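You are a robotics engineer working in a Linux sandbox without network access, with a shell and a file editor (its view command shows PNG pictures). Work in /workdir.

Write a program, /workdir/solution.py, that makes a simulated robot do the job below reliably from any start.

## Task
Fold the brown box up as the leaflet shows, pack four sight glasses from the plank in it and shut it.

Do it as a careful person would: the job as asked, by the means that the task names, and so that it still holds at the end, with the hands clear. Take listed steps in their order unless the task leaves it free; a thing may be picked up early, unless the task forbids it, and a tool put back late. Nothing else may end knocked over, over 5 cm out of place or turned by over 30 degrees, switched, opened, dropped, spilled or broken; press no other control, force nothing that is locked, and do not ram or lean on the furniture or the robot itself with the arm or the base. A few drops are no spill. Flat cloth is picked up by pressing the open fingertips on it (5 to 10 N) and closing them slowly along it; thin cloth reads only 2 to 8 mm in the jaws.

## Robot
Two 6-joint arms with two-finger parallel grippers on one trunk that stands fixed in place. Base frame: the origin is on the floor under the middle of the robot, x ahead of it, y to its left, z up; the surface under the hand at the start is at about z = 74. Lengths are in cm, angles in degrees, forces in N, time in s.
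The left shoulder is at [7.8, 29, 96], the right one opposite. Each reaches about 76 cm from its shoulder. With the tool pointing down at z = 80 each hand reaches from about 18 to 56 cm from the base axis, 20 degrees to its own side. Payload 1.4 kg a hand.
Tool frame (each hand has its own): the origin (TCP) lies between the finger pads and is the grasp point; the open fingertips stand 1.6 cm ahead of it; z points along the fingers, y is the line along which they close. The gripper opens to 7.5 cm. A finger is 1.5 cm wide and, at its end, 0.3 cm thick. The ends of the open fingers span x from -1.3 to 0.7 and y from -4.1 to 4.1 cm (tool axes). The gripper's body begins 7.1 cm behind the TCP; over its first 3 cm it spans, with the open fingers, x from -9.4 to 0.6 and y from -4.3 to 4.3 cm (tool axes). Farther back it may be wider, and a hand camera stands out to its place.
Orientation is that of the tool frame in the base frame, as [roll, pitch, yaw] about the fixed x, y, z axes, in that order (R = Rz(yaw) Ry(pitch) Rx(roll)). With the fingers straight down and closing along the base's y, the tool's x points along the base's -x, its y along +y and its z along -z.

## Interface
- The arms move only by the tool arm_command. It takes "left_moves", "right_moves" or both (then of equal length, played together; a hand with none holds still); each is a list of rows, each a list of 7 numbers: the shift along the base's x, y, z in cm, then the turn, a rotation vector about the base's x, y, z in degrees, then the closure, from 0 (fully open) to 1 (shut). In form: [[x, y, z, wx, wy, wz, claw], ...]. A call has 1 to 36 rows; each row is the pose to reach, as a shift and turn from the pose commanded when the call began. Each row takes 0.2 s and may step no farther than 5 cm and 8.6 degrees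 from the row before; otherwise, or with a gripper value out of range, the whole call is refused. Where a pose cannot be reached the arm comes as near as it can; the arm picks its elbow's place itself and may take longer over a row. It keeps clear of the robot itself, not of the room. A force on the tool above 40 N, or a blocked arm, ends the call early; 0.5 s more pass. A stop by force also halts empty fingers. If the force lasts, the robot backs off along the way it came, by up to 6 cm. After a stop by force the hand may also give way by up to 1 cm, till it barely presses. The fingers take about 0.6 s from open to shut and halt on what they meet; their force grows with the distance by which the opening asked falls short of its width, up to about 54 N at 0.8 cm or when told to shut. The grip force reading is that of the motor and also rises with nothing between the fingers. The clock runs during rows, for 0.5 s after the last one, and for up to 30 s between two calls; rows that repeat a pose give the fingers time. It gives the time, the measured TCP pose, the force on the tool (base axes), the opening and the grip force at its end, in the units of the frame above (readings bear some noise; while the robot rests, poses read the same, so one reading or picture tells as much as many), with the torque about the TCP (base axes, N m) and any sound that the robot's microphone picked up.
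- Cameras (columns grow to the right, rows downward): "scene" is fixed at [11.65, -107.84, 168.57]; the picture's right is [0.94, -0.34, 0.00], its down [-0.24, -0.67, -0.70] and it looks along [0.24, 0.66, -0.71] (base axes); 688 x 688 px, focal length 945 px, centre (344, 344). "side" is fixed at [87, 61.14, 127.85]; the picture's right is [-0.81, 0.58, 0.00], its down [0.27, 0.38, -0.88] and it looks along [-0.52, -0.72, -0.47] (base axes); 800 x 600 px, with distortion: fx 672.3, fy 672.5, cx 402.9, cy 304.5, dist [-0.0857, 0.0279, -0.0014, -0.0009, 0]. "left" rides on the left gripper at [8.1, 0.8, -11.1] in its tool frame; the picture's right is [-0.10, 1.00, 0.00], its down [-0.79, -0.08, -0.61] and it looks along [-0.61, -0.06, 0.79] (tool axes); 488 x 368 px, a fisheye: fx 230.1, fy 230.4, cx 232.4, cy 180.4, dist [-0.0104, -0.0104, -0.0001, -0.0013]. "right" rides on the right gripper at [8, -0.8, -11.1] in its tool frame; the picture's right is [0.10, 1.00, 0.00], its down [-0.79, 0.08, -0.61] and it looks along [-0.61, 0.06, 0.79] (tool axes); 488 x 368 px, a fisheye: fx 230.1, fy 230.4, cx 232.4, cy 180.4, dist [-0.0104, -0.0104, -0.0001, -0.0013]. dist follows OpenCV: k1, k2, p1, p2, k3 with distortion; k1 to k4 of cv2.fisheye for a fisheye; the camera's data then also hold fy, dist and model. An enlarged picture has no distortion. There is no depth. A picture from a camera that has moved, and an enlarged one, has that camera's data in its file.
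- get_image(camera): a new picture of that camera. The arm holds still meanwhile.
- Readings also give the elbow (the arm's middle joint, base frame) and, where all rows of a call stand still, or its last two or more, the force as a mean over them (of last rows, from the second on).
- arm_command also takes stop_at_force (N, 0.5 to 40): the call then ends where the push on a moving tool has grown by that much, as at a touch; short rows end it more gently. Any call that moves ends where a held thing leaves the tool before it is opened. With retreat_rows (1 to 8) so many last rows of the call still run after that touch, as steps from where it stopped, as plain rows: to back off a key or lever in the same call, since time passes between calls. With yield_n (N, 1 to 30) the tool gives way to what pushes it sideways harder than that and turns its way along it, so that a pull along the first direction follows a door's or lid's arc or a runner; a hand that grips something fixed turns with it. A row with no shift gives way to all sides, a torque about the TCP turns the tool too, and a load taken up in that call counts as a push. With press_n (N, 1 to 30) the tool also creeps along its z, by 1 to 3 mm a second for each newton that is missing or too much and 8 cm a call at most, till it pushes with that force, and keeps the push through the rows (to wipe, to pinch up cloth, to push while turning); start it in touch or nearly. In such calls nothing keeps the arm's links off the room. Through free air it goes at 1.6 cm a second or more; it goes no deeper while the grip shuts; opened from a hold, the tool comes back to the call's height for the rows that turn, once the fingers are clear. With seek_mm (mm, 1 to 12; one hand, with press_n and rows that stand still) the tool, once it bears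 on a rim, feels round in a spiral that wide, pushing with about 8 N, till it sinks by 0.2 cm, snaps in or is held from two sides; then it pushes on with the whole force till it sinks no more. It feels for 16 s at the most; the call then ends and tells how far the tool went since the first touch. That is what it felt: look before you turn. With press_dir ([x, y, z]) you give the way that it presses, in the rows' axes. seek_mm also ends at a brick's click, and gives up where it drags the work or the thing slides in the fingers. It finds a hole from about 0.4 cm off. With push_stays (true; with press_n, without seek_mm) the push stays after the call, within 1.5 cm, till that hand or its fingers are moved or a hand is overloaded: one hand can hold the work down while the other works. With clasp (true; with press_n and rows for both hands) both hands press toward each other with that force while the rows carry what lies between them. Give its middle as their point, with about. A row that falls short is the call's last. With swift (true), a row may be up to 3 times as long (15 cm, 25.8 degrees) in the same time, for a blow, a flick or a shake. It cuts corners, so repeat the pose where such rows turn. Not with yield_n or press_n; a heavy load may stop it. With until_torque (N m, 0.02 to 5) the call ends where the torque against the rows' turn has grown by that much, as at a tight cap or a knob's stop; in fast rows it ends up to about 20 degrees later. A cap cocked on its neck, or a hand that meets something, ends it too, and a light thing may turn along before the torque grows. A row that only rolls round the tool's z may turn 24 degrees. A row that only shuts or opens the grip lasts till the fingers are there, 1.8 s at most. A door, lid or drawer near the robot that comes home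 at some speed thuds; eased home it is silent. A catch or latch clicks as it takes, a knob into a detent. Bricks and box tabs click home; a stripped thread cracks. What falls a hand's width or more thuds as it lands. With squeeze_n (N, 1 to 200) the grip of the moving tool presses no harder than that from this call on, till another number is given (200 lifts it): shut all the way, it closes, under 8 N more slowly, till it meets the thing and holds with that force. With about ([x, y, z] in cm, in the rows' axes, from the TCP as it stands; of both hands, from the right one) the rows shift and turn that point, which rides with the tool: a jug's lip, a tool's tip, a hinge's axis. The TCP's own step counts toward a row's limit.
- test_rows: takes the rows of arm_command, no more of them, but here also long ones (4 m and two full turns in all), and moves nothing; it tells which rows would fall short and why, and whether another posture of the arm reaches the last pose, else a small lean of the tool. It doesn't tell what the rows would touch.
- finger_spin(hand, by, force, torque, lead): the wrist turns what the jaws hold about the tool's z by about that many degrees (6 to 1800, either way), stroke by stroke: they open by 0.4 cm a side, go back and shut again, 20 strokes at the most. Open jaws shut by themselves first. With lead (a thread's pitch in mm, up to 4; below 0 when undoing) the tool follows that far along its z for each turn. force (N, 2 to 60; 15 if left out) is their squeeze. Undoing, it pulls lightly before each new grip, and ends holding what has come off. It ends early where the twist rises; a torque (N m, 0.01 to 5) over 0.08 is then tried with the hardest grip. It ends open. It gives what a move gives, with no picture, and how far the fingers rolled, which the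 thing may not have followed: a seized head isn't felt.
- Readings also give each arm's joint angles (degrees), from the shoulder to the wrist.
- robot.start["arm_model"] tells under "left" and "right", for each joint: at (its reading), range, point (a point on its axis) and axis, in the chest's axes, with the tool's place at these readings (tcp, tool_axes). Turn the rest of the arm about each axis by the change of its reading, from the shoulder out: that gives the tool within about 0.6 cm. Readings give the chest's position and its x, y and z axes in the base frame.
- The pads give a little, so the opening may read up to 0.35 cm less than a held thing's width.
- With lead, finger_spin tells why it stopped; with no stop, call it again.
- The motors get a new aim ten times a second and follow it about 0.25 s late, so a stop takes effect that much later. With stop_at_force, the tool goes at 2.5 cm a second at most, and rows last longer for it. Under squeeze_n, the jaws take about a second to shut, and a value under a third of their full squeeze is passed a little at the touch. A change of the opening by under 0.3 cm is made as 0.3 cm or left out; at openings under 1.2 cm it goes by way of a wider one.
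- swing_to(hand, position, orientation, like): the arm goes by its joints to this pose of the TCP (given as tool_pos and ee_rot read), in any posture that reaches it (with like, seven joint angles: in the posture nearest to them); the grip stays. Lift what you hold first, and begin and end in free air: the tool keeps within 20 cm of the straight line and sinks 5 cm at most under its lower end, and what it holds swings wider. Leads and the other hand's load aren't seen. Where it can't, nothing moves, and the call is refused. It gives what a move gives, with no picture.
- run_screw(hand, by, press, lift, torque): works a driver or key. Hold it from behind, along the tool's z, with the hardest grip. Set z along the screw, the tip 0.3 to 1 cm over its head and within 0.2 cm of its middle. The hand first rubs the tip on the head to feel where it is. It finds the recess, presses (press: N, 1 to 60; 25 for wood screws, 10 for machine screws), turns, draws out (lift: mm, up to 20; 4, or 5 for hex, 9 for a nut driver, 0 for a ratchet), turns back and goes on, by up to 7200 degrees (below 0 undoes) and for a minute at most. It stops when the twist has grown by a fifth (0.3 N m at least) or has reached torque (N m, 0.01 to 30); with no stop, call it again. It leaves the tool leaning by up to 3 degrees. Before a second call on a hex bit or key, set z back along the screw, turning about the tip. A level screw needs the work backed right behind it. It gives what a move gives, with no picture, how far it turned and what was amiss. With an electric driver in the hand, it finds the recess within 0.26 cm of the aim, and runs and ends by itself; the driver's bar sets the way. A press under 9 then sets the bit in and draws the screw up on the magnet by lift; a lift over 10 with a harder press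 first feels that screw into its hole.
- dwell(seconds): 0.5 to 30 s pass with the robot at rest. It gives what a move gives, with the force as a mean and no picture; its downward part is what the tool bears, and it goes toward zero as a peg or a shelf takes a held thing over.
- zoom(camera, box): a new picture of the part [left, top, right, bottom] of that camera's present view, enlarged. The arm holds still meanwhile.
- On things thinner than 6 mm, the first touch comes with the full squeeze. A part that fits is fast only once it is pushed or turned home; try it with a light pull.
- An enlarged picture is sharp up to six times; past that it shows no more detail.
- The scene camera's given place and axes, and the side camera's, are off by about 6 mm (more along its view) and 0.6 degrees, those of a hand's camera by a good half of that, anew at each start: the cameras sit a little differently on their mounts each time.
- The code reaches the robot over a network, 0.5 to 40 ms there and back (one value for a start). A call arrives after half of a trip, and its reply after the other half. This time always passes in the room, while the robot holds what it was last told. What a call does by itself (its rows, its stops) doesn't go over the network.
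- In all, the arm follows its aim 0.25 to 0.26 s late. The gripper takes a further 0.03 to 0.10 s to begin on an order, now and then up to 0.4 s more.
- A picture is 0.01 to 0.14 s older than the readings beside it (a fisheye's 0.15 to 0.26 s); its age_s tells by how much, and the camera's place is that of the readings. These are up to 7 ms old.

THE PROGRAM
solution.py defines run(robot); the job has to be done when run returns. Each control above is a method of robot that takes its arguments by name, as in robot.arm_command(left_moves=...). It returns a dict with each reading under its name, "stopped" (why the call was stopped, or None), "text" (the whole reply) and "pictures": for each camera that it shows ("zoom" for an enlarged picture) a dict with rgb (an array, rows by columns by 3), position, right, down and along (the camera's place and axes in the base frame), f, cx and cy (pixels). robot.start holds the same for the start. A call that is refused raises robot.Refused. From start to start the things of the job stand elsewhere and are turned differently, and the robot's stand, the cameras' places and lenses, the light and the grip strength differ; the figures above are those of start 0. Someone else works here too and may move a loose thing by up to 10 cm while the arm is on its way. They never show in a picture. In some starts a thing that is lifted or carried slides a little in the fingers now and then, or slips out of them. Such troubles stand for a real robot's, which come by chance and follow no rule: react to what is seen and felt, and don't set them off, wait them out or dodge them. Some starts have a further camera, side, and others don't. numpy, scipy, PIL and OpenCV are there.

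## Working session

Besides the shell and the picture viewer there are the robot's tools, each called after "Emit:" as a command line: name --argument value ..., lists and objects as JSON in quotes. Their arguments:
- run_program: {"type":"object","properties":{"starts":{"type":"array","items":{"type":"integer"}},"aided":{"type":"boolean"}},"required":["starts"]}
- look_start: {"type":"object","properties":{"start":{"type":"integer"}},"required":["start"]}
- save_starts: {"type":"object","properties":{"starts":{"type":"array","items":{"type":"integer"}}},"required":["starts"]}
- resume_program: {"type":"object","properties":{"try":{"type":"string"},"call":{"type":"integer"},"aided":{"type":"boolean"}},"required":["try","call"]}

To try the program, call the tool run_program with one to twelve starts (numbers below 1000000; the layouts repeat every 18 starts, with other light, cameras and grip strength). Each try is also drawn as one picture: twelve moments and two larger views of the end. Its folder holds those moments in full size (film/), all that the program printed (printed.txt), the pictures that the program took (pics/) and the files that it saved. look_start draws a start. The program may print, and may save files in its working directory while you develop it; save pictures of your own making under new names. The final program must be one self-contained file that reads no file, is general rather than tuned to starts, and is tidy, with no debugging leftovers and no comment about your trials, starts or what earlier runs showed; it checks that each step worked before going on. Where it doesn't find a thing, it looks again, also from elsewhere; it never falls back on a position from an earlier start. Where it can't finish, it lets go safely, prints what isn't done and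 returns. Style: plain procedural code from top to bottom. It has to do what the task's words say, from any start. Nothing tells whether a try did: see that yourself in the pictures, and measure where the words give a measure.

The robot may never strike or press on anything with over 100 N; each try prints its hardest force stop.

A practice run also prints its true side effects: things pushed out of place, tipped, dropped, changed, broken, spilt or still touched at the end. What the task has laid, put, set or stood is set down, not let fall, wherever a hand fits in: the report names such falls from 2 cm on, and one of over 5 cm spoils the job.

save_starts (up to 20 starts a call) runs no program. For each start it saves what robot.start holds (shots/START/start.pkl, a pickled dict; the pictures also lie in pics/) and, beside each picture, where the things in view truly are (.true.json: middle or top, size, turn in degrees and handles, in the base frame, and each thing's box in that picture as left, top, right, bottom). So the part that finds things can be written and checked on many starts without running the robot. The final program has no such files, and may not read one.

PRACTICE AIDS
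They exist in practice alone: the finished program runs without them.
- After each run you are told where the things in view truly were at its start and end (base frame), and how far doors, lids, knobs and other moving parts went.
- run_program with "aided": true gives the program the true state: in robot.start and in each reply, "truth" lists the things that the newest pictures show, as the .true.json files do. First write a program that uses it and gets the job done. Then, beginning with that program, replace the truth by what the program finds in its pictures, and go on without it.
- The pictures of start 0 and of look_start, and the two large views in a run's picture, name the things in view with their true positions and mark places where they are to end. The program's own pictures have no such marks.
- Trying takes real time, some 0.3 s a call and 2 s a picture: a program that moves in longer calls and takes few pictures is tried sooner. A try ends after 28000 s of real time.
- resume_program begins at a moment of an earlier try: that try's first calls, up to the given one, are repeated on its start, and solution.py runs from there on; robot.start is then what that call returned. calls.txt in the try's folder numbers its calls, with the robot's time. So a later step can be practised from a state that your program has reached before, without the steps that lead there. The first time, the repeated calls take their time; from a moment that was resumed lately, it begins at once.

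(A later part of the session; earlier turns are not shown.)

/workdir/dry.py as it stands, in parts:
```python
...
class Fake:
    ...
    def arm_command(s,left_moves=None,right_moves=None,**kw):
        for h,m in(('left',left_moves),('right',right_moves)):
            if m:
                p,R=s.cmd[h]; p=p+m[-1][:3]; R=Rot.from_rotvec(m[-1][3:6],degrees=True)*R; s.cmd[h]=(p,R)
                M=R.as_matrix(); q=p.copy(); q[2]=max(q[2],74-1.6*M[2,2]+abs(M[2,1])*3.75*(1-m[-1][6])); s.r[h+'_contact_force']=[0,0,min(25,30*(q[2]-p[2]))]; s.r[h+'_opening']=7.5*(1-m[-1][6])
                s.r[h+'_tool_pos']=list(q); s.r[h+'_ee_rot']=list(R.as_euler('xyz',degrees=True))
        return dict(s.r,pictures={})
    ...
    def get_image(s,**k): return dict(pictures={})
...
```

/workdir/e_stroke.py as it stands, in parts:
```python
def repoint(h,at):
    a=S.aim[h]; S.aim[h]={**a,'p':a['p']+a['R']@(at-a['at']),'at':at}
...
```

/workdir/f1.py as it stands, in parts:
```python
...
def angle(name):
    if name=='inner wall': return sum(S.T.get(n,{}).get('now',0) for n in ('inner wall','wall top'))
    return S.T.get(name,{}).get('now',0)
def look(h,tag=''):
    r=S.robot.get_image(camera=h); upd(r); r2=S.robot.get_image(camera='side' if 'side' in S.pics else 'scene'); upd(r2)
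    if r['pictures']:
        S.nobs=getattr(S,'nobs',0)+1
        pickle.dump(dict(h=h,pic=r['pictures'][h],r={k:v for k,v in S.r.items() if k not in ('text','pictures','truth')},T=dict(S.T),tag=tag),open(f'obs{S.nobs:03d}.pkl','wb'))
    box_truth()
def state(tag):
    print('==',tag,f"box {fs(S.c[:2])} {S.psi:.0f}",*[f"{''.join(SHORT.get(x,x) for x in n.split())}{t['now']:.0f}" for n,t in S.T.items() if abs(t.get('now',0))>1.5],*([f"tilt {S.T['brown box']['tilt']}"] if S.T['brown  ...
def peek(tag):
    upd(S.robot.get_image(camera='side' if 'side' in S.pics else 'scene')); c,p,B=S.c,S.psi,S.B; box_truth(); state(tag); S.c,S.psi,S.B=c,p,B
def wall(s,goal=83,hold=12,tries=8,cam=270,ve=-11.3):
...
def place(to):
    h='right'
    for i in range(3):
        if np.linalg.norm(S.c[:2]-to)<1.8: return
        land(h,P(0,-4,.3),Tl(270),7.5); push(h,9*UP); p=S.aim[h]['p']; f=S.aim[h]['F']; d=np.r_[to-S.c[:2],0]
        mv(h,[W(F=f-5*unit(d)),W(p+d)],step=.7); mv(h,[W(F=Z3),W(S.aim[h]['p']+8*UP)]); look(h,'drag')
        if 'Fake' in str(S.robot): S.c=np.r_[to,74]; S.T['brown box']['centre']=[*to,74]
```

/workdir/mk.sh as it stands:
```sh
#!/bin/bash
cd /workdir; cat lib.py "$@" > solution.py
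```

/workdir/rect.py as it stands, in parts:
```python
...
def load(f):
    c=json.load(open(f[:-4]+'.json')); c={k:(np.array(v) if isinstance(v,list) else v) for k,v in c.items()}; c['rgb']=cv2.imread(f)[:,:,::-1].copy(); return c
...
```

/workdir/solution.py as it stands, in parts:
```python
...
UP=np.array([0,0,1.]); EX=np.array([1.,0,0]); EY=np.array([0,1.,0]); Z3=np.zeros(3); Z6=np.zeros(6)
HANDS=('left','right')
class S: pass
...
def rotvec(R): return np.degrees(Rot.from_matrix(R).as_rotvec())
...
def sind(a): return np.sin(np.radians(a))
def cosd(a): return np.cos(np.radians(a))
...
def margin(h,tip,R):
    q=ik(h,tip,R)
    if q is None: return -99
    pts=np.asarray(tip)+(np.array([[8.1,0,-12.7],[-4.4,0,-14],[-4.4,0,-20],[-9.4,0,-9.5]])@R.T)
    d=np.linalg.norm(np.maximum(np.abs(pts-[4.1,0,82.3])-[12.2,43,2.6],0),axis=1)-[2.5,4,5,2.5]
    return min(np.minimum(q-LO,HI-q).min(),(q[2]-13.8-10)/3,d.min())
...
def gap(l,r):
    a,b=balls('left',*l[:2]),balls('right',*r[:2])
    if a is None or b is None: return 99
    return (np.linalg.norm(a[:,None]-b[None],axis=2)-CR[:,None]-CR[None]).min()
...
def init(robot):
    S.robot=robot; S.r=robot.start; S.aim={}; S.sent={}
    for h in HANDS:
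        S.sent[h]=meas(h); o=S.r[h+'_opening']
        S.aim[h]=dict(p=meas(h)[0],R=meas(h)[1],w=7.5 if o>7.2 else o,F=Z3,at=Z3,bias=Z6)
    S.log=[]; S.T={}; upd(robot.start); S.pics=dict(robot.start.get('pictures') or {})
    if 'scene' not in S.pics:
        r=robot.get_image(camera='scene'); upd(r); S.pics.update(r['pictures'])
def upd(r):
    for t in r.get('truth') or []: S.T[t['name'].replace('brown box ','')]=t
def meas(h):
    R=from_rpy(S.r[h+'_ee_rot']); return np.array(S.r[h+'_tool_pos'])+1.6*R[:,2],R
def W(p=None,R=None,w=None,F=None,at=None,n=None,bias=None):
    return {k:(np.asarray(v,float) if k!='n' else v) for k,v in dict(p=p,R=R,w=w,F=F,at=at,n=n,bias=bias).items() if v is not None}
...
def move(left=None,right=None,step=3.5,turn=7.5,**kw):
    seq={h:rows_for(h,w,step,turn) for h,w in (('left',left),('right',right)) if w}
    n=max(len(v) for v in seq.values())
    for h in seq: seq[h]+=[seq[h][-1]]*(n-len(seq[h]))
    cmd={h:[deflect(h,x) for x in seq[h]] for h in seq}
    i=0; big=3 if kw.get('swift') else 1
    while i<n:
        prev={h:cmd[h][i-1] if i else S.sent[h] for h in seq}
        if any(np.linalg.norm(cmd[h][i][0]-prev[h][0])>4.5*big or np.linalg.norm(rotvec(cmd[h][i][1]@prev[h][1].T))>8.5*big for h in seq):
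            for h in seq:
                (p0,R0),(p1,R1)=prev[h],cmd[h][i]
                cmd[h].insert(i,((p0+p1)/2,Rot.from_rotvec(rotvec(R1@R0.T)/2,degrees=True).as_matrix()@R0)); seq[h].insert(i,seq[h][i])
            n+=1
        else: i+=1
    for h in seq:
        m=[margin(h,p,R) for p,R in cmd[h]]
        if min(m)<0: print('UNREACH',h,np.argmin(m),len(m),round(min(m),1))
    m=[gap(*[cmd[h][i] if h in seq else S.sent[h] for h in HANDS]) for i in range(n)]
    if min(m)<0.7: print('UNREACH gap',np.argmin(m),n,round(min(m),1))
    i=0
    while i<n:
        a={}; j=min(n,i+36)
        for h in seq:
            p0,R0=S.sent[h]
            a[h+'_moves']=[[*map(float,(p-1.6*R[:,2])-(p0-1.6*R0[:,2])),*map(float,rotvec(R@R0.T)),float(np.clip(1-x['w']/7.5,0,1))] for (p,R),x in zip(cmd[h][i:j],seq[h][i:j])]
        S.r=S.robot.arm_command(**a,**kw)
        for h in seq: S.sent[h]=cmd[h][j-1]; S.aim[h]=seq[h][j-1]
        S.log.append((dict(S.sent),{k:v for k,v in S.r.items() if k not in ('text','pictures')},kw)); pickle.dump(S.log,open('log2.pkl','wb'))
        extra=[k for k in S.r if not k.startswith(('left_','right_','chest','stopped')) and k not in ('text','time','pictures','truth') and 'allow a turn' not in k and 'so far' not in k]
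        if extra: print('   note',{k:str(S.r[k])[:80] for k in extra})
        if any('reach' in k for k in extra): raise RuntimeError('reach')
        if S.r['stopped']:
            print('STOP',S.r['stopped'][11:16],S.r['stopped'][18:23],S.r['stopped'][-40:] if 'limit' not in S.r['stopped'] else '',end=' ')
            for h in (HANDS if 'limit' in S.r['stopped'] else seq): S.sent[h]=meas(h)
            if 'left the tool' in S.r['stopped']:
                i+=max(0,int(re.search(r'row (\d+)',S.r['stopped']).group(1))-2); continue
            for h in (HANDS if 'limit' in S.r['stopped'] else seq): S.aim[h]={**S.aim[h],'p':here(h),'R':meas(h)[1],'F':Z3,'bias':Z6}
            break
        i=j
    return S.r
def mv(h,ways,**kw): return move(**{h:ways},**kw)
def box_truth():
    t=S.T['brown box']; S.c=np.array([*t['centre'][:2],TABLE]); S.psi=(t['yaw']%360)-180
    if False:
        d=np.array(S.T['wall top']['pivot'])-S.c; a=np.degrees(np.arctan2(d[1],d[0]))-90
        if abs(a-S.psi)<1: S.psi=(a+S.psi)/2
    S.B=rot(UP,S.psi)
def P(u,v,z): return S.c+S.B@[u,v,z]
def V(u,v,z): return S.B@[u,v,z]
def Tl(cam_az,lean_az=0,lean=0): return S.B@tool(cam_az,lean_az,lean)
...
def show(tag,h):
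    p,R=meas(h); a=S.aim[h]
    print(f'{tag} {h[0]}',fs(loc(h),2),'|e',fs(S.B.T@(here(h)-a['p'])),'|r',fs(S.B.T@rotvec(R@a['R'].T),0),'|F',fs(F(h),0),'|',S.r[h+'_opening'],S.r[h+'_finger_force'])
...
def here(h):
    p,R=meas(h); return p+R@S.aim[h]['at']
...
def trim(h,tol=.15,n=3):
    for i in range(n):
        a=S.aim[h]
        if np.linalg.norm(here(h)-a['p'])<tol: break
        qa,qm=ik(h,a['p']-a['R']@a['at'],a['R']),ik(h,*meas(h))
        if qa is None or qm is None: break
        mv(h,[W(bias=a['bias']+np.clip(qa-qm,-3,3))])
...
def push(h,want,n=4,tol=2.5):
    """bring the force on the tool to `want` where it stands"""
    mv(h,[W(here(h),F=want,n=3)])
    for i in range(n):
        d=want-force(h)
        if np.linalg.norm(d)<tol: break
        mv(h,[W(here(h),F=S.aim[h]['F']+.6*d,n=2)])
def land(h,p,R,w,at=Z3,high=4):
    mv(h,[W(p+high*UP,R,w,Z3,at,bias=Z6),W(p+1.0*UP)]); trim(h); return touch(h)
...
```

Emit:
run_program --starts '[15]' --aided true

```text
start 15: the program crashed; ended at 379 s after 382 calls; force stops 2, the hardest at 46 N; side effects: sg box right side is still touched; picture: runs/048_start15/film.png
truly, at the start (base frame, cm): brown box middle [43.7, -16.9, 74.1], turned -174.0 degrees; sight glass middle [48.5, 8.7, 75.8], turned 80.0 degrees; brown box inside top [43.7, -17.1, 74.3], turned -174.0 degrees; sight glass middle [32.5, 8.7, 75.8], turned 0.0 degrees; sight glass middle [56.5, 8.7, 75.8], turned 120.0 degrees; sight glass middle [40.5, 8.7, 75.8], turned 40.0 degrees; plank middle [44.5, 8.7, 74.4], turned -90.0 degrees; brown box right side middle [33.4, -18.0, 74.1], turned to 0.0 degrees (shut 90.0, open 0.0); brown box right front ear middle [32.3, -7.0, 74.1], turned to -0.0 degrees (shut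 90.0, open 0.0); brown box inner wall middle [42.1, -1.3, 74.1], turned to 0.0 degrees (shut 90.0, open 0.0); brown box wall top middle [42.3, -3.7, 74.1], turned to -0.0 degrees (shut 90.0, open 0.0); brown box front wall middle [42.6, -6.2, 74.1], turned to -0.0 degrees (shut 90.0, open 0.0); brown box right back ear middle [34.5, -28.7, 74.1], turned to 0.0 degrees (shut 90.0, open 0.0); brown box back wall middle [44.8, -27.7, 74.1], turned to -0.0 degrees (shut 90.0, open 0.0); brown box left front ear middle [52.8, -4.9, 74.1], turned to -0.0 degrees (shut 90.0, open 0.0); duster middle [64.8, 21.9, 76.0], its own corners [[53.0, 22.4, 74.1], [65.1, 27.8, 74.1], [76.0, 13.9, 76.5], [72.8, 23.3, 75.8]], 21% lying open
truly, at the end (base frame, cm): brown box middle [42.5, -17.9, 74.1], turned -177.0 degrees; sight glass middle [48.5, 8.7, 75.8], turned 80.0 degrees; brown box inside top [42.5, -18.1, 74.3], turned -177.0 degrees; sight glass middle [32.5, 8.7, 75.8], turned 0.0 degrees; sight glass middle [56.5, 8.7, 75.8], turned 120.0 degrees; sight glass middle [40.5, 8.7, 75.8], turned 40.0 degrees; brown box right side middle [35.7, -18.2, 75.8], turned to 130.7 degrees (shut 90.0, open 0.0); brown box right back ear middle [36.2, -29.0, 75.8], turned to -1.1 degrees (shut 90.0, open 0.0); brown box back wall middle [43.0, -28.7, 74.2], turned to 0.1 degrees (shut 90.0, open 0.0); brown box right front ear middle [35.1, -7.2, 75.9], turned to -3.9 degrees (shut 90.0, open 0.0); brown box left side middle [51.1, -17.5, 76.3], turned to 77.5 degrees (shut 90.0, open 0.0); brown box front wall middle [42.0, -7.1, 74.2], turned to 0.1 degrees (shut 90.0, open 0.0); brown box left back ear middle [51.6, -28.3, 76.2], turned to -0.0 degrees (shut 90.0, open 0.0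); brown box wall top middle [41.8, -4.6, 74.2], turned to -0.1 degrees (shut 90.0, open 0.0); brown box inner wall middle [41.7, -2.2, 74.2], turned to -0.0 degrees (shut 90.0, open 0.0); brown box left front ear middle [50.6, -6.5, 76.2], turned to 0.2 degrees (shut 90.0, open 0.0)
truly, parts that move: brown box right side turns from 90 (shut) to 0 (open) degrees: 0 at the start, 0 to 140.5 on the way, 130.7 at the end; brown box right front ear turns from 90 (shut) to 0 (open) degrees: -0 at the start, -11.1 to 0.4 on the way, -3.9 at the end; brown box inner wall turns from 90 (shut) to 0 (open) degrees: 0 at the start, 0 to 0 on the way, -0 at the end; brown box wall top turns from 90 (shut) to 0 (open) degrees: -0 at the start, -0.1 to -0 on the way, -0.1 at the end; brown box front wall turns from 90 (shut) to 0 (open) degrees: -0 at the start, -0.3 to 1 on the way, 0.1 at the end; brown box right back ear turns from 90 (shut) to 0 (open) degrees: 0 at the start, -12 to 28.5 on the way, -1.1 at the end; brown box back wall turns from 90 (shut) to 0 (open) degrees: -0 at the start, -4.4 to 3.8 on the way, 0.1 at the end; brown box left front ear turns from 90 (shut) to 0 (open) degrees: -0 at the start, -14.1 to 0.2 on the way, 0.2 at the end
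== left side box 39.2 -17.1 7
level -4.2 lo -2.3 g0 g10 g13 w0 6.72 6.64/23 6.38/23 4.66/20
== left side box 38.3 -17.3 8 FS11 FbE7
d 2.3 lo -3.6 w0 6.3 6.14/19 5.71/20 4.69/19 == held box 36.6 -17.6 8 FS52 FbE7
== left side box 36.4 -17.6 8 FS26 FbE7
d 2.7 lo -3.5 w0 6.29 5.74/18 5.08/19 3.32/12 2.94/16 2.18/20 1.73/18 1.15/18 wt 1.2 == held box 34.9 -17.9 8 FS122
== left side box 34.9 -17.9 8 FS72 FbE7
STOP row 2 right  d 4.5 lo -3.6 w0 5.11 4.49/16 3.68/2 == held box 33.5 -18.1 7 FS107 FbE6
== left side box 33.4 -18.1 8 FS72 FbE6
STOP row 3 right  d 4.5 lo -4.0 w0 5.05 4.39/19 3.78/24 3.11/11 == held box 30.3 -18.8 6 FS110 FbE4
== left side box 30.3 -18.8 6 FS74 FbE6
d 4.5 lo -4.2 w0 5.08 4.28/18 2.78/15 2.02/19 1.82/20 wt 1.9 == held box 28.1 -19.1 6 FfE-14 FS141 FbE-15
== left side box 28.1 -19.1 6 FS84
== right side box 38.5 -18.7 1 FS78
level -0.0 lo -0.7 g11 w0 7.42 7.3/29 6.88/22 4.78/17
== right side box 42.2 -18.0 3 NS20 NbE13 FS78
d 2.5 lo -3.4 w0 6.31 6.06/20 5.56/22 4.67/22 == held box 42.2 -18.0 3 NS78 NbE13 FS78
== right side box 42.2 -18.0 3 NS38 NbE13 FS78
d 3.2 lo -4.0 w0 3.68 3.17/20 2.78/26 1.57/18 1.56/19 wt 1.5 == held box 42.5 -17.9 2 NS139 NfE-10 NbE-11 FS78
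== right side box 42.5 -17.9 2 NS83 FS78
STOP row 2 right e commanded pose is now the measured one Traceback (most recent call last):
  File "<frozen runpy>", line 203, in _run_module_as_main
  File "<frozen runpy>", line 88, in _run_code
  File "solution.py", line 278, in run
    wall(s,tries=6)
    ~~~~^^^^^^^^^^^
  File "solution.py", line 261, in wall
    mv(h,[W(w=x,F=more(),at=inner(x),n=2)],squeeze_n=35); txt+=f' {opening(h)}/{force(h)[2]:.0f}'
    ~~^^^^^^^^^^^^^^^^^^^^^^^^^^^^^^^^^^^^^^^^^^^^^^^^^^
  File "solution.py", line 135, in mv
    def mv(h,ways,**kw): return move(**{h:ways},**kw)
                                ~~~~^^^^^^^^^^^^^^^^^
  File "solution.py", line 120, in move
    S.r=S.robot.arm_command(**a,**kw)
        ~~~~~~~~~~~~~~~~~~~^^^^^^^^^^
    return self._answer()
           ~~~~~~~~~~~~^^
Refused: row 1 steps farther than a row can; nothing moved
```

```bash
cd /workdir && python3 - <<'EOF'
import pickle,glob,re,collections
c=collections.Counter(); ex={}
for f in glob.glob('runs/*/log2.pkl'):
    for s,r,kw in pickle.load(open(f,'rb')):
        if r['stopped']:
            k=re.sub(r'[\d.]+','#',r['stopped']); c[k]+=1; ex[k]=r['stopped']
for k,n in c.most_common(): print(n,ex[k])
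EOF
grep -n "get_image" runs/048_start15/calls.txt | tail -6
```

```text
27 stopped in row 2 (right hand): the force on the tool passed its limit at 40 N (the readings are from after the stop); the commanded pose is now the measured one
2 stopped in row 3 (right hand): the held thing left the tool; the commanded pose is now the measured one
2 stopped in row 4 (left hand): the force on the tool passed its limit at 40 N (the readings are from after the stop); the commanded pose is now the measured one
314:314 306.0 s get_image
317:317 308.7 s get_image
318:318 308.7 s get_image
350:350 350.5 s get_image
353:353 353.1 s get_image
354:354 353.1 s get_image
```

```bash
cd /workdir
python3 - <<'EOF'
s=open('lib.py').read()
a=s.index("    i=0; big=3"); b=s.index("def mv(")
new='''    for h in seq:
        m=[margin(h,p,R) for p,R in cmd[h]]
        if min(m)<0: print('UNREACH',h,np.argmin(m),len(m),round(min(m),1))
    m=[gap(*[cmd[h][i] if h in seq else S.sent[h] for h in HANDS]) for i in range(n)]
    if min(m)<0.7: print('UNREACH gap',np.argmin(m),n,round(min(m),1))
    i=0; big=3 if kw.get('swift') else 1
    while i<n:
        j=i
        while j<min(len(cmd[h]),i+36):
            prev={h:cmd[h][j-1] if j>i else S.sent[h] for h in seq}
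            if any(np.linalg.norm(cmd[h][j][0]-prev[h][0])>4.5*big or np.linalg.norm(rotvec(cmd[h][j][1]@prev[h][1].T))>8.5*big for h in seq):
                for h in seq:
                    (p0,R0),(p1,R1)=prev[h],cmd[h][j]
                    cmd[h].insert(j,((p0+p1)/2,Rot.from_rotvec(rotvec(R1@R0.T)/2,degrees=True).as_matrix()@R0)); seq[h].insert(j,seq[h][j])
                n+=1
            else: j+=1
        a={}
        for h in seq:
            p0,R0=S.sent[h]
            a[h+'_moves']=[[*map(float,(p-1.6*R[:,2])-(p0-1.6*R0[:,2])),*map(float,rotvec(R@R0.T)),float(np.clip(1-x['w']/7.5,0,1))] for (p,R),x in zip(cmd[h][i:j],seq[h][i:j])]
        S.r=S.robot.arm_command(**a,**kw)
        for h in seq: S.sent[h]=cmd[h][j-1]; S.aim[h]=seq[h][j-1]
        S.log.append((dict(S.sent),{k:v for k,v in S.r.items() if k not in ('text','pictures')},kw)); pickle.dump(S.log,open('log2.pkl','wb'))
        extra=[k for k in S.r if not k.startswith(('left_','right_','chest','stopped')) and k not in ('text','time','pictures','truth') and 'allow a turn' not in k and 'so far' not in k]
        if extra: print('   note',{k:str(S.r[k])[:80] for k in extra})
        if any('reach' in k for k in extra): raise RuntimeError('reach')
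        if S.r['stopped']:
            print('STOP',S.r['stopped'][15:23],'limit' if 'limit' in S.r['stopped'] else S.r['stopped'][31:50],end=' ')
            for h in (HANDS if 'limit' in S.r['stopped'] else seq): S.sent[h]=meas(h)
            if 'left the tool' in S.r['stopped']:
                i+=max(0,int(re.search(r'row (\\d+)',S.r['stopped']).group(1))-1); continue
            for h in (HANDS if 'limit' in S.r['stopped'] else seq): S.aim[h]={**S.aim[h],'p':here(h),'R':meas(h)[1],'F':Z3,'bias':Z6}
            break
        i=j
    return S.r
'''
open('lib.py','w').write(s[:a]+new+s[b:])
EOF
cat > f2.py <<'EOF'
def rise(h,dz=8,**k):
    repoint(h,Z3); mv(h,[W(F=Z3),W(S.aim[h]['p']+dz*UP,bias=Z6,**k)])
def ear(s,e,top=155):
    h='right'; th=angle('left side' if s>0 else 'right side'); R=Tl(270,90,22); r=4.0
    def way(f,z=2.0):
        rho=.55*abs(cosd(f))+1.5*abs(sind(f)); k=np.interp(f,[0,15,155],[0,.7,3])
        n=np.array([s*cosd(f),e*sind(f),0]); q=np.array([s*(8.25+3.6*cosd(th)),e*8.33,z])+r*np.array([-s*sind(f),e*cosd(f),0])+rho*n
        return W(P(*q),R,0,k*V(*n))
    mv(h,[way(-28,7.5)]); trim(h); mv(h,[way(-28)]+[way(f) for f in range(-10,top+1,15)],step=1.2)
    show('ear',h); peek('bent')
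    mv(h,[way(top-40),way(top-55,7.5)],step=2)
def ears():
    land('left',P(0,15.5,.3),Tl(215,-60,32),0); push('left',12*UP)
    for s,e in ((1,1),(-1,1),(-1,-1),(1,-1)): ear(s,e)
    rise('left'); look('right','ears'); state('ears')
EOF
cat > e1.py <<'EOF'
def run(robot):
    init(robot); upd(robot.get_image(camera='side')); box_truth()
    rise('right',2); place(np.array([38,-17.]))
    move(right=[W(P(0,-3,10),Tl(270,90,22),0)],left=[W(P(0,18,10),Tl(215,-60,32),0)])
    ears()
EOF
./mk.sh f1.py f2.py e1.py; python3 dry.py 15
```

```text
15 [('UNREACH right 1 2 -0.7', 'ear r 10.37 4.'), ('UNREACH gap 7 22 0.5', 'ear r -10.50 4')]
```

Emit:
resume_program --try "048_start15" --call 354 --aided true

```text
start 15: the program ran to its end; ended at 419 s after 57 calls; force stops 2, the hardest at 46 N; side effects: none; picture: runs/049_start15/film.png
truly, at the start (base frame, cm): brown box middle [43.7, -16.9, 74.1], turned -174.0 degrees; sight glass middle [48.5, 8.7, 75.8], turned 80.0 degrees; brown box inside top [43.7, -17.1, 74.3], turned -174.0 degrees; sight glass middle [32.5, 8.7, 75.8], turned 0.0 degrees; sight glass middle [56.5, 8.7, 75.8], turned 120.0 degrees; sight glass middle [40.5, 8.7, 75.8], turned 40.0 degrees; plank middle [44.5, 8.7, 74.4], turned -90.0 degrees; brown box right side middle [33.4, -18.0, 74.1], turned to 0.0 degrees (shut 90.0, open 0.0); brown box right front ear middle [32.3, -7.0, 74.1], turned to -0.0 degrees (shut 90.0, open 0.0); brown box inner wall middle [42.1, -1.3, 74.1], turned to 0.0 degrees (shut 90.0, open 0.0); brown box wall top middle [42.3, -3.7, 74.1], turned to -0.0 degrees (shut 90.0, open 0.0); brown box front wall middle [42.6, -6.2, 74.1], turned to -0.0 degrees (shut 90.0, open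 0.0); brown box right back ear middle [34.5, -28.7, 74.1], turned to 0.0 degrees (shut 90.0, open 0.0); brown box back wall middle [44.8, -27.7, 74.1], turned to -0.0 degrees (shut 90.0, open 0.0); brown box left front ear middle [52.8, -4.9, 74.1], turned to -0.0 degrees (shut 90.0, open 0.0); duster middle [64.8, 21.9, 76.0], its own corners [[53.0, 22.4, 74.1], [65.1, 27.8, 74.1], [76.0, 13.9, 76.5], [72.8, 23.3, 75.8]], 21% lying open
truly, at the end (base frame, cm): brown box middle [42.2, -17.5, 74.2], turned -170.0 degrees; sight glass middle [48.5, 8.7, 75.8], turned 80.0 degrees; brown box inside top [42.2, -17.6, 74.3], turned -170.0 degrees; sight glass middle [32.5, 8.7, 75.8], turned 0.0 degrees; sight glass middle [56.5, 8.7, 75.8], turned 120.0 degrees; sight glass middle [40.5, 8.7, 75.8], turned 40.0 degrees; brown box back wall middle [44.0, -28.1, 74.2], turned to -0.2 degrees (shut 90.0, open 0.0); brown box inner wall middle [39.5, -1.9, 74.1], turned to 0.1 degrees (shut 90.0, open 0.0); brown box wall top middle [39.9, -4.3, 74.2], turned to 0.0 degrees (shut 90.0, open 0.0); brown box left back ear middle [52.3, -26.6, 76.3], turned to -0.0 degrees (shut 90.0, open 0.0); brown box right back ear middle [35.8, -29.5, 76.3], turned to 2.0 degrees (shut 90.0, open 0.0); brown box front wall middle [40.4, -6.8, 74.2], turned to -0.1 degrees (shut 90.0, open 0.0); brown box right front ear middle [32.1, -8.0, 76.3], turned to 1.4 degrees (shut 90.0, open 0.0); brown box left front ear middle [48.5, -5.2, 76.3], turned to 2.5 degrees (shut 90.0, open 0.0); brown box left side middle [50.5, -16.0, 76.3], turned to 83.8 degrees (shut 90.0, open 0.0); plank middle [44.5, 8.7, 74.4], turned -90.0 degrees
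truly, parts that move: brown box right side turns from 90 (shut) to 0 (open) degrees: 0 at the start, 0 to 139.2 on the way, 82.9 at the end; brown box right front ear turns from 90 (shut) to 0 (open) degrees: -0 at the start, -10 to 1.5 on the way, 1.4 at the end; brown box inner wall turns from 90 (shut) to 0 (open) degrees: 0 at the start, 0 to 0.6 on the way, 0.1 at the end; brown box wall top turns from 90 (shut) to 0 (open) degrees: -0 at the start, -0.1 to 0.7 on the way, 0 at the end; brown box front wall turns from 90 (shut) to 0 (open) degrees: -0 at the start, -1.5 to 1 on the way, -0.1 at the end; brown box right back ear turns from 90 (shut) to 0 (open) degrees: 0 at the start, -11.1 to 28.5 on the way, 2 at the end; brown box back wall turns from 90 (shut) to 0 (open) degrees: -0 at the start, -4.4 to 3.8 on the way, -0.2 at the end; brown box left front ear turns from 90 (shut) to 0 (open) degrees: -0 at the start, -14.1 to 2.6 on the way, 2.5 at the end
ear r 7.60 5.06 2.13 |e 1.3 -0.1 0.1 |r -1 -2 -2 |F -4 -0 1 | 0.0 40.7
== bent box 36.9 -17.7 -4 NS82 FS86 FfE3
UNREACH gap 4 23 -0.0
ear r -7.53 4.75 1.79 |e -1.5 -0.4 -0.2 |r -1 3 -2 |F 1 2 -1 | 0.0 40.6
== bent box 41.7 -17.5 8 NS86 FS84 FfE3
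ear r -7.53 -5.10 2.09 |e -1.7 0.1 0.1 |r 1 3 2 |F 2 0 -1 | 0.0 40.8
== bent box 41.8 -17.5 8 NS83 NbE2 FS84 FfE3
ear r 7.08 -5.09 2.11 |e 1.2 0.1 0.1 |r 0 -3 0 |F -3 -1 1 | 0.0 40.4
== bent box 42.2 -17.5 10 NS83 NbE2 FS84 FfE2
== ears box 42.2 -17.5 10 NS83 NbE2 FS84 FfE2
```

```bash
cd /workdir && ls && cat lib.py
```

```text
dry.py
e1.py
e2.py
e_compass.py
e_first.py
e_stroke.py
e_sweep.py
f1.py
f2.py
fitcoll.py
fitflex.py
fitk.py
flex.pkl
kin.py
lg.py
lib.py
lib_old.py
log.pkl
log2.pkl
mk.sh
mont.py
pics
rect.py
runs
shots
solution.py
start0
t.py
view
import numpy as np, cv2, pickle, time, re
from scipy.spatial.transform import Rotation as Rot
np.set_printoptions(precision=2,suppress=True,linewidth=170)
TABLE=74.0
UP=np.array([0,0,1.]); EX=np.array([1.,0,0]); EY=np.array([0,1.,0]); Z3=np.zeros(3); Z6=np.zeros(6)
HANDS=('left','right')
class S: pass
def unit(v):
    v=np.asarray(v,float); return v/np.linalg.norm(v)
def rot(axis,deg):
    x,y,z=unit(axis); K=np.array([[0,-z,y],[z,0,-x],[-y,x,0]]); a=np.radians(deg)
    return np.eye(3)+np.sin(a)*K+(1-np.cos(a))*K@K
def rotvec(R): return np.degrees(Rot.from_matrix(R).as_rotvec())
def from_rpy(a): return Rot.from_euler('xyz',a,degrees=True).as_matrix()
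def sind(a): return np.sin(np.radians(a))
def cosd(a): return np.cos(np.radians(a))
FLIP=np.diag([-1.,1,-1])
def ik(h,tip,R):
    s=1 if h=='left' else -1
    W=np.asarray(tip)-18.23*R[:,2]-4.4*R[:,0]
    d=W[:2]-[6,30*s]; a=np.degrees(np.arctan2(d[1],d[0]))
    M=rot(UP,-a)@R@FLIP
    pit,rol,yw=np.degrees([np.arctan2(M[0,2],M[2,2]),-np.arcsin(np.clip(M[1,2],-1,1)),np.arctan2(M[1,0],M[1,1])])
    r=np.hypot(*d)-2+7.4*sind(pit); z=W[2]-96+7.4*cosd(pit)
    L1,L2=26.4,np.hypot(24.5,6); c=(r*r+z*z-L1*L1-L2*L2)/(2*L1*L2)
    if abs(c)>1: return None
    b=np.arccos(c)
    q2=np.degrees(np.arctan2(r,z)-np.arctan2(L2*np.sin(b),L1+L2*np.cos(b)))
    q3=np.degrees(b+np.arctan2(6,24.5))
    return np.array([a,q2,q3,pit-q2-q3+180,rol,yw])
def fk(h,q):
    s=1 if h=='left' else -1
    Z=rot(UP,q[0]); b=np.array([6,30*s,96.]); sh=b+2*Z[:,0]
    A=Z@rot(EY,q[1]); el=sh+26.4*A[:,2]; B=Z@rot(EY,q[1]+q[2]-90); j4=el+B@[24.5,0,6]
    C=Z@rot(EY,q[1]+q[2]+q[3]-180); W=j4-7.4*C[:,2]; M=C@rot(EX,q[4])@rot(UP,q[5]); R=M@FLIP
    return W+18.23*R[:,2]+4.4*R[:,0],R,np.array([b,sh,el,j4,W,W]),np.array([UP,Z[:,1],Z[:,1],Z[:,1],C[:,0],M[:,2]]),(C,B,A)
STIFF=np.array([260,470,330,16,18,13.])
def deflect(h,x):
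    """command that leaves the point `at` of the tool at p while force F acts on it"""
    R=x['R']; tip=x['p']-R@x['at']; q=ik(h,tip,R)
    if q is None: return tip,R
    _,_,pts,ax,_=fk(h,q)
    tau=np.sum(ax*np.cross((x['p']-pts)/100,x['F']),1)
    return fk(h,q-np.degrees(tau/STIFF)+x['bias'])[:2]
LO=np.array([-140,-88,2,-88,-88,-118.]); HI=np.array([140,118,175,88,88,118.])
def margin(h,tip,R):
    q=ik(h,tip,R)
    if q is None: return -99
    pts=np.asarray(tip)+(np.array([[8.1,0,-12.7],[-4.4,0,-14],[-4.4,0,-20],[-9.4,0,-9.5]])@R.T)
    d=np.linalg.norm(np.maximum(np.abs(pts-[4.1,0,82.3])-[12.2,43,2.6],0),axis=1)-[2.5,4,5,2.5]
    return min(np.minimum(q-LO,HI-q).min(),(q[2]-13.8-10)/3,d.min())
CAPS=[(0,[-.2,0,1.2],[-1.2,0,-5],.5),(0,[-.5,0,-6],[-9.5,0,-6],1.2),(0,[1,3.9,-8.7],[-9.5,4.2,-7.3],.6),(0,[1,-3.9,-8.7],[-9.5,-4.2,-7.3],.6),
(0,[-4.4,0,-10],[-4.4,0,-16.6],2.9),(0,[-2,0,-11.2],[9,0,-12],1.),(1,[0,0,0],[.5,0,-7.9],3.3),(1,[2.6,0,-5],[7.2,0,-7.1],3.3),(2,[-24.5,0,.5],[.5,0,0],4.1),(3,[0,0,0],[0,0,-26],4.5)]
CP=np.array([np.linspace(c[1],c[2],9) for c in CAPS]); CF=[c[0] for c in CAPS]; CR=np.repeat([c[3] for c in CAPS],9)
def balls(h,tip,R):
    q=ik(h,tip,R)
    if q is None: return None
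    _,_,pts,_,(C,B,A)=fk(h,q)
    fr=[(tip-1.6*R[:,2],R),(pts[3],C),(pts[3],B),(pts[2],A)]
    return np.vstack([fr[f][0]+c@fr[f][1].T for f,c in zip(CF,CP)])
def gap(l,r):
    a,b=balls('left',*l[:2]),balls('right',*r[:2])
    if a is None or b is None: return 99
    return (np.linalg.norm(a[:,None]-b[None],axis=2)-CR[:,None]-CR[None]).min()
def tool(cam_az,lean_az=0,lean=0):
    """fingers down, camera side toward azimuth cam_az, then the tips swung toward lean_az by lean"""
    R=rot(UP,cam_az)@np.diag([1.,-1,-1])
    return rot(rot(UP,lean_az)@[0,-1,0],lean)@R
def init(robot):
    S.robot=robot; S.r=robot.start; S.aim={}; S.sent={}
    for h in HANDS:
        S.sent[h]=meas(h); o=S.r[h+'_opening']
        S.aim[h]=dict(p=meas(h)[0],R=meas(h)[1],w=7.5 if o>7.2 else o,F=Z3,at=Z3,bias=Z6)
    S.log=[]; S.T={}; upd(robot.start); S.pics=dict(robot.start.get('pictures') or {})
    if 'scene' not in S.pics:
        r=robot.get_image(camera='scene'); upd(r); S.pics.update(r['pictures'])
def upd(r):
    for t in r.get('truth') or []: S.T[t['name'].replace('brown box ','')]=t
def meas(h):
    R=from_rpy(S.r[h+'_ee_rot']); return np.array(S.r[h+'_tool_pos'])+1.6*R[:,2],R
def W(p=None,R=None,w=None,F=None,at=None,n=None,bias=None):
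    return {k:(np.asarray(v,float) if k!='n' else v) for k,v in dict(p=p,R=R,w=w,F=F,at=at,n=n,bias=bias).items() if v is not None}
def blend(a,b,t):
    o={k:a[k]+(b[k]-a[k])*t for k in ('p','w','F','at','bias')}
    o['R']=Rot.from_rotvec(rotvec(b['R']@a['R'].T)*t,degrees=True).as_matrix()@a['R']
    return o
def rows_for(h,ways,step,turn):
    a=S.aim[h]; out=[]
    for w in ways:
        b={**a,**w}
        ca,cb=[deflect(h,x) for x in (a,b)]
        n=max(w.get('n',1),int(np.ceil(max(np.linalg.norm(cb[0]-ca[0])/step,np.linalg.norm(rotvec(cb[1]@ca[1].T))/turn)-1e-6)))
        out+=[blend(a,b,k/n) for k in range(1,n+1)]; a=out[-1]
    return out
def move(left=None,right=None,step=3.5,turn=7.5,**kw):
    seq={h:rows_for(h,w,step,turn) for h,w in (('left',left),('right',right)) if w}
    n=max(len(v) for v in seq.values())
    for h in seq: seq[h]+=[seq[h][-1]]*(n-len(seq[h]))
    cmd={h:[deflect(h,x) for x in seq[h]] for h in seq}
    for h in seq:
        m=[margin(h,p,R) for p,R in cmd[h]]
        if min(m)<0: print('UNREACH',h,np.argmin(m),len(m),round(min(m),1))
    m=[gap(*[cmd[h][i] if h in seq else S.sent[h] for h in HANDS]) for i in range(n)]
    if min(m)<0.7: print('UNREACH gap',np.argmin(m),n,round(min(m),1))
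    i=0; big=3 if kw.get('swift') else 1
    while i<n:
        j=i
        while j<min(len(cmd[h]),i+36):
            prev={h:cmd[h][j-1] if j>i else S.sent[h] for h in seq}
            if any(np.linalg.norm(cmd[h][j][0]-prev[h][0])>4.5*big or np.linalg.norm(rotvec(cmd[h][j][1]@prev[h][1].T))>8.5*big for h in seq):
                for h in seq:
                    (p0,R0),(p1,R1)=prev[h],cmd[h][j]
                    cmd[h].insert(j,((p0+p1)/2,Rot.from_rotvec(rotvec(R1@R0.T)/2,degrees=True).as_matrix()@R0)); seq[h].insert(j,seq[h][j])
                n+=1
            else: j+=1
        a={}
        for h in seq:
            p0,R0=S.sent[h]
            a[h+'_moves']=[[*map(float,(p-1.6*R[:,2])-(p0-1.6*R0[:,2])),*map(float,rotvec(R@R0.T)),float(np.clip(1-x['w']/7.5,0,1))] for (p,R),x in zip(cmd[h][i:j],seq[h][i:j])]
        S.r=S.robot.arm_command(**a,**kw)
        for h in seq: S.sent[h]=cmd[h][j-1]; S.aim[h]=seq[h][j-1]
        S.log.append((dict(S.sent),{k:v for k,v in S.r.items() if k not in ('text','pictures')},kw)); pickle.dump(S.log,open('log2.pkl','wb'))
        extra=[k for k in S.r if not k.startswith(('left_','right_','chest','stopped')) and k not in ('text','time','pictures','truth') and 'allow a turn' not in k and 'so far' not in k]
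        if extra: print('   note',{k:str(S.r[k])[:80] for k in extra})
        if any('reach' in k for k in extra): raise RuntimeError('reach')
        if S.r['stopped']:
            print('STOP',S.r['stopped'][15:23],'limit' if 'limit' in S.r['stopped'] else S.r['stopped'][31:50],end=' ')
            for h in (HANDS if 'limit' in S.r['stopped'] else seq): S.sent[h]=meas(h)
            if 'left the tool' in S.r['stopped']:
                i+=max(0,int(re.search(r'row (\d+)',S.r['stopped']).group(1))-1); continue
            for h in (HANDS if 'limit' in S.r['stopped'] else seq): S.aim[h]={**S.aim[h],'p':here(h),'R':meas(h)[1],'F':Z3,'bias':Z6}
            break
        i=j
    return S.r
def mv(h,ways,**kw): return move(**{h:ways},**kw)
def box_truth():
    t=S.T['brown box']; S.c=np.array([*t['centre'][:2],TABLE]); S.psi=(t['yaw']%360)-180
    if False:
        d=np.array(S.T['wall top']['pivot'])-S.c; a=np.degrees(np.arctan2(d[1],d[0]))-90
        if abs(a-S.psi)<1: S.psi=(a+S.psi)/2
    S.B=rot(UP,S.psi)
def P(u,v,z): return S.c+S.B@[u,v,z]
def V(u,v,z): return S.B@[u,v,z]
def Tl(cam_az,lean_az=0,lean=0): return S.B@tool(cam_az,lean_az,lean)
def fs(v,n=1): return ' '.join(f'{x:.{n}f}' for x in v)
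def show(tag,h):
    p,R=meas(h); a=S.aim[h]
    print(f'{tag} {h[0]}',fs(loc(h),2),'|e',fs(S.B.T@(here(h)-a['p'])),'|r',fs(S.B.T@rotvec(R@a['R'].T),0),'|F',fs(F(h),0),'|',S.r[h+'_opening'],S.r[h+'_finger_force'])
def proj(p,X):
    d=np.asarray(X)-p['position']; z=d@p['along']
    return np.array([p['cx']+p['f']*(d@p['right'])/z,p['cy']+p['f']*(d@p['down'])/z])
def snap(tag,X=None,half=20,cam='scene'):
    if X is None: X=P(0,0,3)
    p=S.pics[cam]; c=proj(p,X); s=half*p['f']/np.linalg.norm(np.asarray(X)-p['position'])
    H,Wd=p['rgb'].shape[:2]
    r=S.robot.zoom(camera=cam,box=[int(v) for v in [max(0,c[0]-s),max(0,c[1]-s),min(Wd,c[0]+s),min(H,c[1]+s)]])
    upd(r); report(tag,r); return r
def pic(tag,cam):
    r=S.robot.get_image(camera=cam); upd(r); report(tag,r); return r
SHORT={'right':'N','left':'F','front':'f','back':'b','side':'S','ear':'E','wall':'W','lid':'L','wing':'w','flap':'t','top':'T','inner':'I'}
def report(tag,r):
    o=[]
    for t in r.get('truth') or []:
        n=t['name'].replace('brown box ','')
        if 'now' in t and abs(t['now'])>0.5: o.append(f"{''.join(SHORT.get(x,x) for x in n.split())} {t['now']:.0f}")
        if n=='brown box': o.append(f"box {t['centre'][0]} {t['centre'][1]} {t['yaw']%360-180:.0f}"+(f" tilt {t['tilt']}" if t['tilt'] else ''))
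    print('==',tag,'; '.join(o))
def loc(h): return S.B.T@(here(h)-S.c)
def F(h): return S.B.T@S.r[h+'_contact_force']
def here(h):
    p,R=meas(h); return p+R@S.aim[h]['at']
def force(h): return np.array(S.r[h+'_contact_force'])
def trim(h,tol=.15,n=3):
    for i in range(n):
        a=S.aim[h]
        if np.linalg.norm(here(h)-a['p'])<tol: break
        qa,qm=ik(h,a['p']-a['R']@a['at'],a['R']),ik(h,*meas(h))
        if qa is None or qm is None: break
        mv(h,[W(bias=a['bias']+np.clip(qa-qm,-3,3))])
def touch(h,level=4.,dz=.2,n=14):
    f0=force(h)[2]
    for i in range(n):
        mv(h,[W(S.aim[h]['p']-dz*UP)])
        if force(h)[2]-f0>level and here(h)[2]-S.aim[h]['p'][2]>.05: return True
    print('no touch'); return False
def push(h,want,n=4,tol=2.5):
    """bring the force on the tool to `want` where it stands"""
    mv(h,[W(here(h),F=want,n=3)])
    for i in range(n):
        d=want-force(h)
        if np.linalg.norm(d)<tol: break
        mv(h,[W(here(h),F=S.aim[h]['F']+.6*d,n=2)])
def land(h,p,R,w,at=Z3,high=4):
    mv(h,[W(p+high*UP,R,w,Z3,at,bias=Z6),W(p+1.0*UP)]); trim(h); return touch(h)
def floc(h,side):
    p,R=meas(h); return S.B.T@(p+R[:,1]*side*S.r[h+'_opening']/2-S.c)
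def crease(th): return np.interp(th,[0,15,180],[0,15,81])*.2
def drag(h,to):
    land(h,P(0,-5,.3),Tl(270),7.5); push(h,8*UP); p=S.aim[h]['p']; f=S.aim[h]['F']; d=np.r_[to-S.c[:2],0]
    mv(h,[W(F=f-5*unit(d)),W(p+d)],step=.7); mv(h,[W(F=Z3),W(S.aim[h]['p']+7*UP)]); snap('drag'); box_truth()
    if 'Fake' in str(S.robot): S.c=np.r_[to,74]; S.T['brown box']['centre']=[*to,74]
def load_offset(h):
    R=meas(h)[1]; M=np.array(S.r[h+'_moment'])*100+np.cross(-1.6*R[:,2],force(h))
    return np.cross(UP,M)/max(5,force(h)[2])
def repoint(h,at):
    a=S.aim[h]; S.aim[h]={**a,'p':a['p']+a['R']@(at-a['at']),'at':at}
def opening(h): return S.r[h+'_opening']
def grip(h): return S.r[h+'_finger_force']
```

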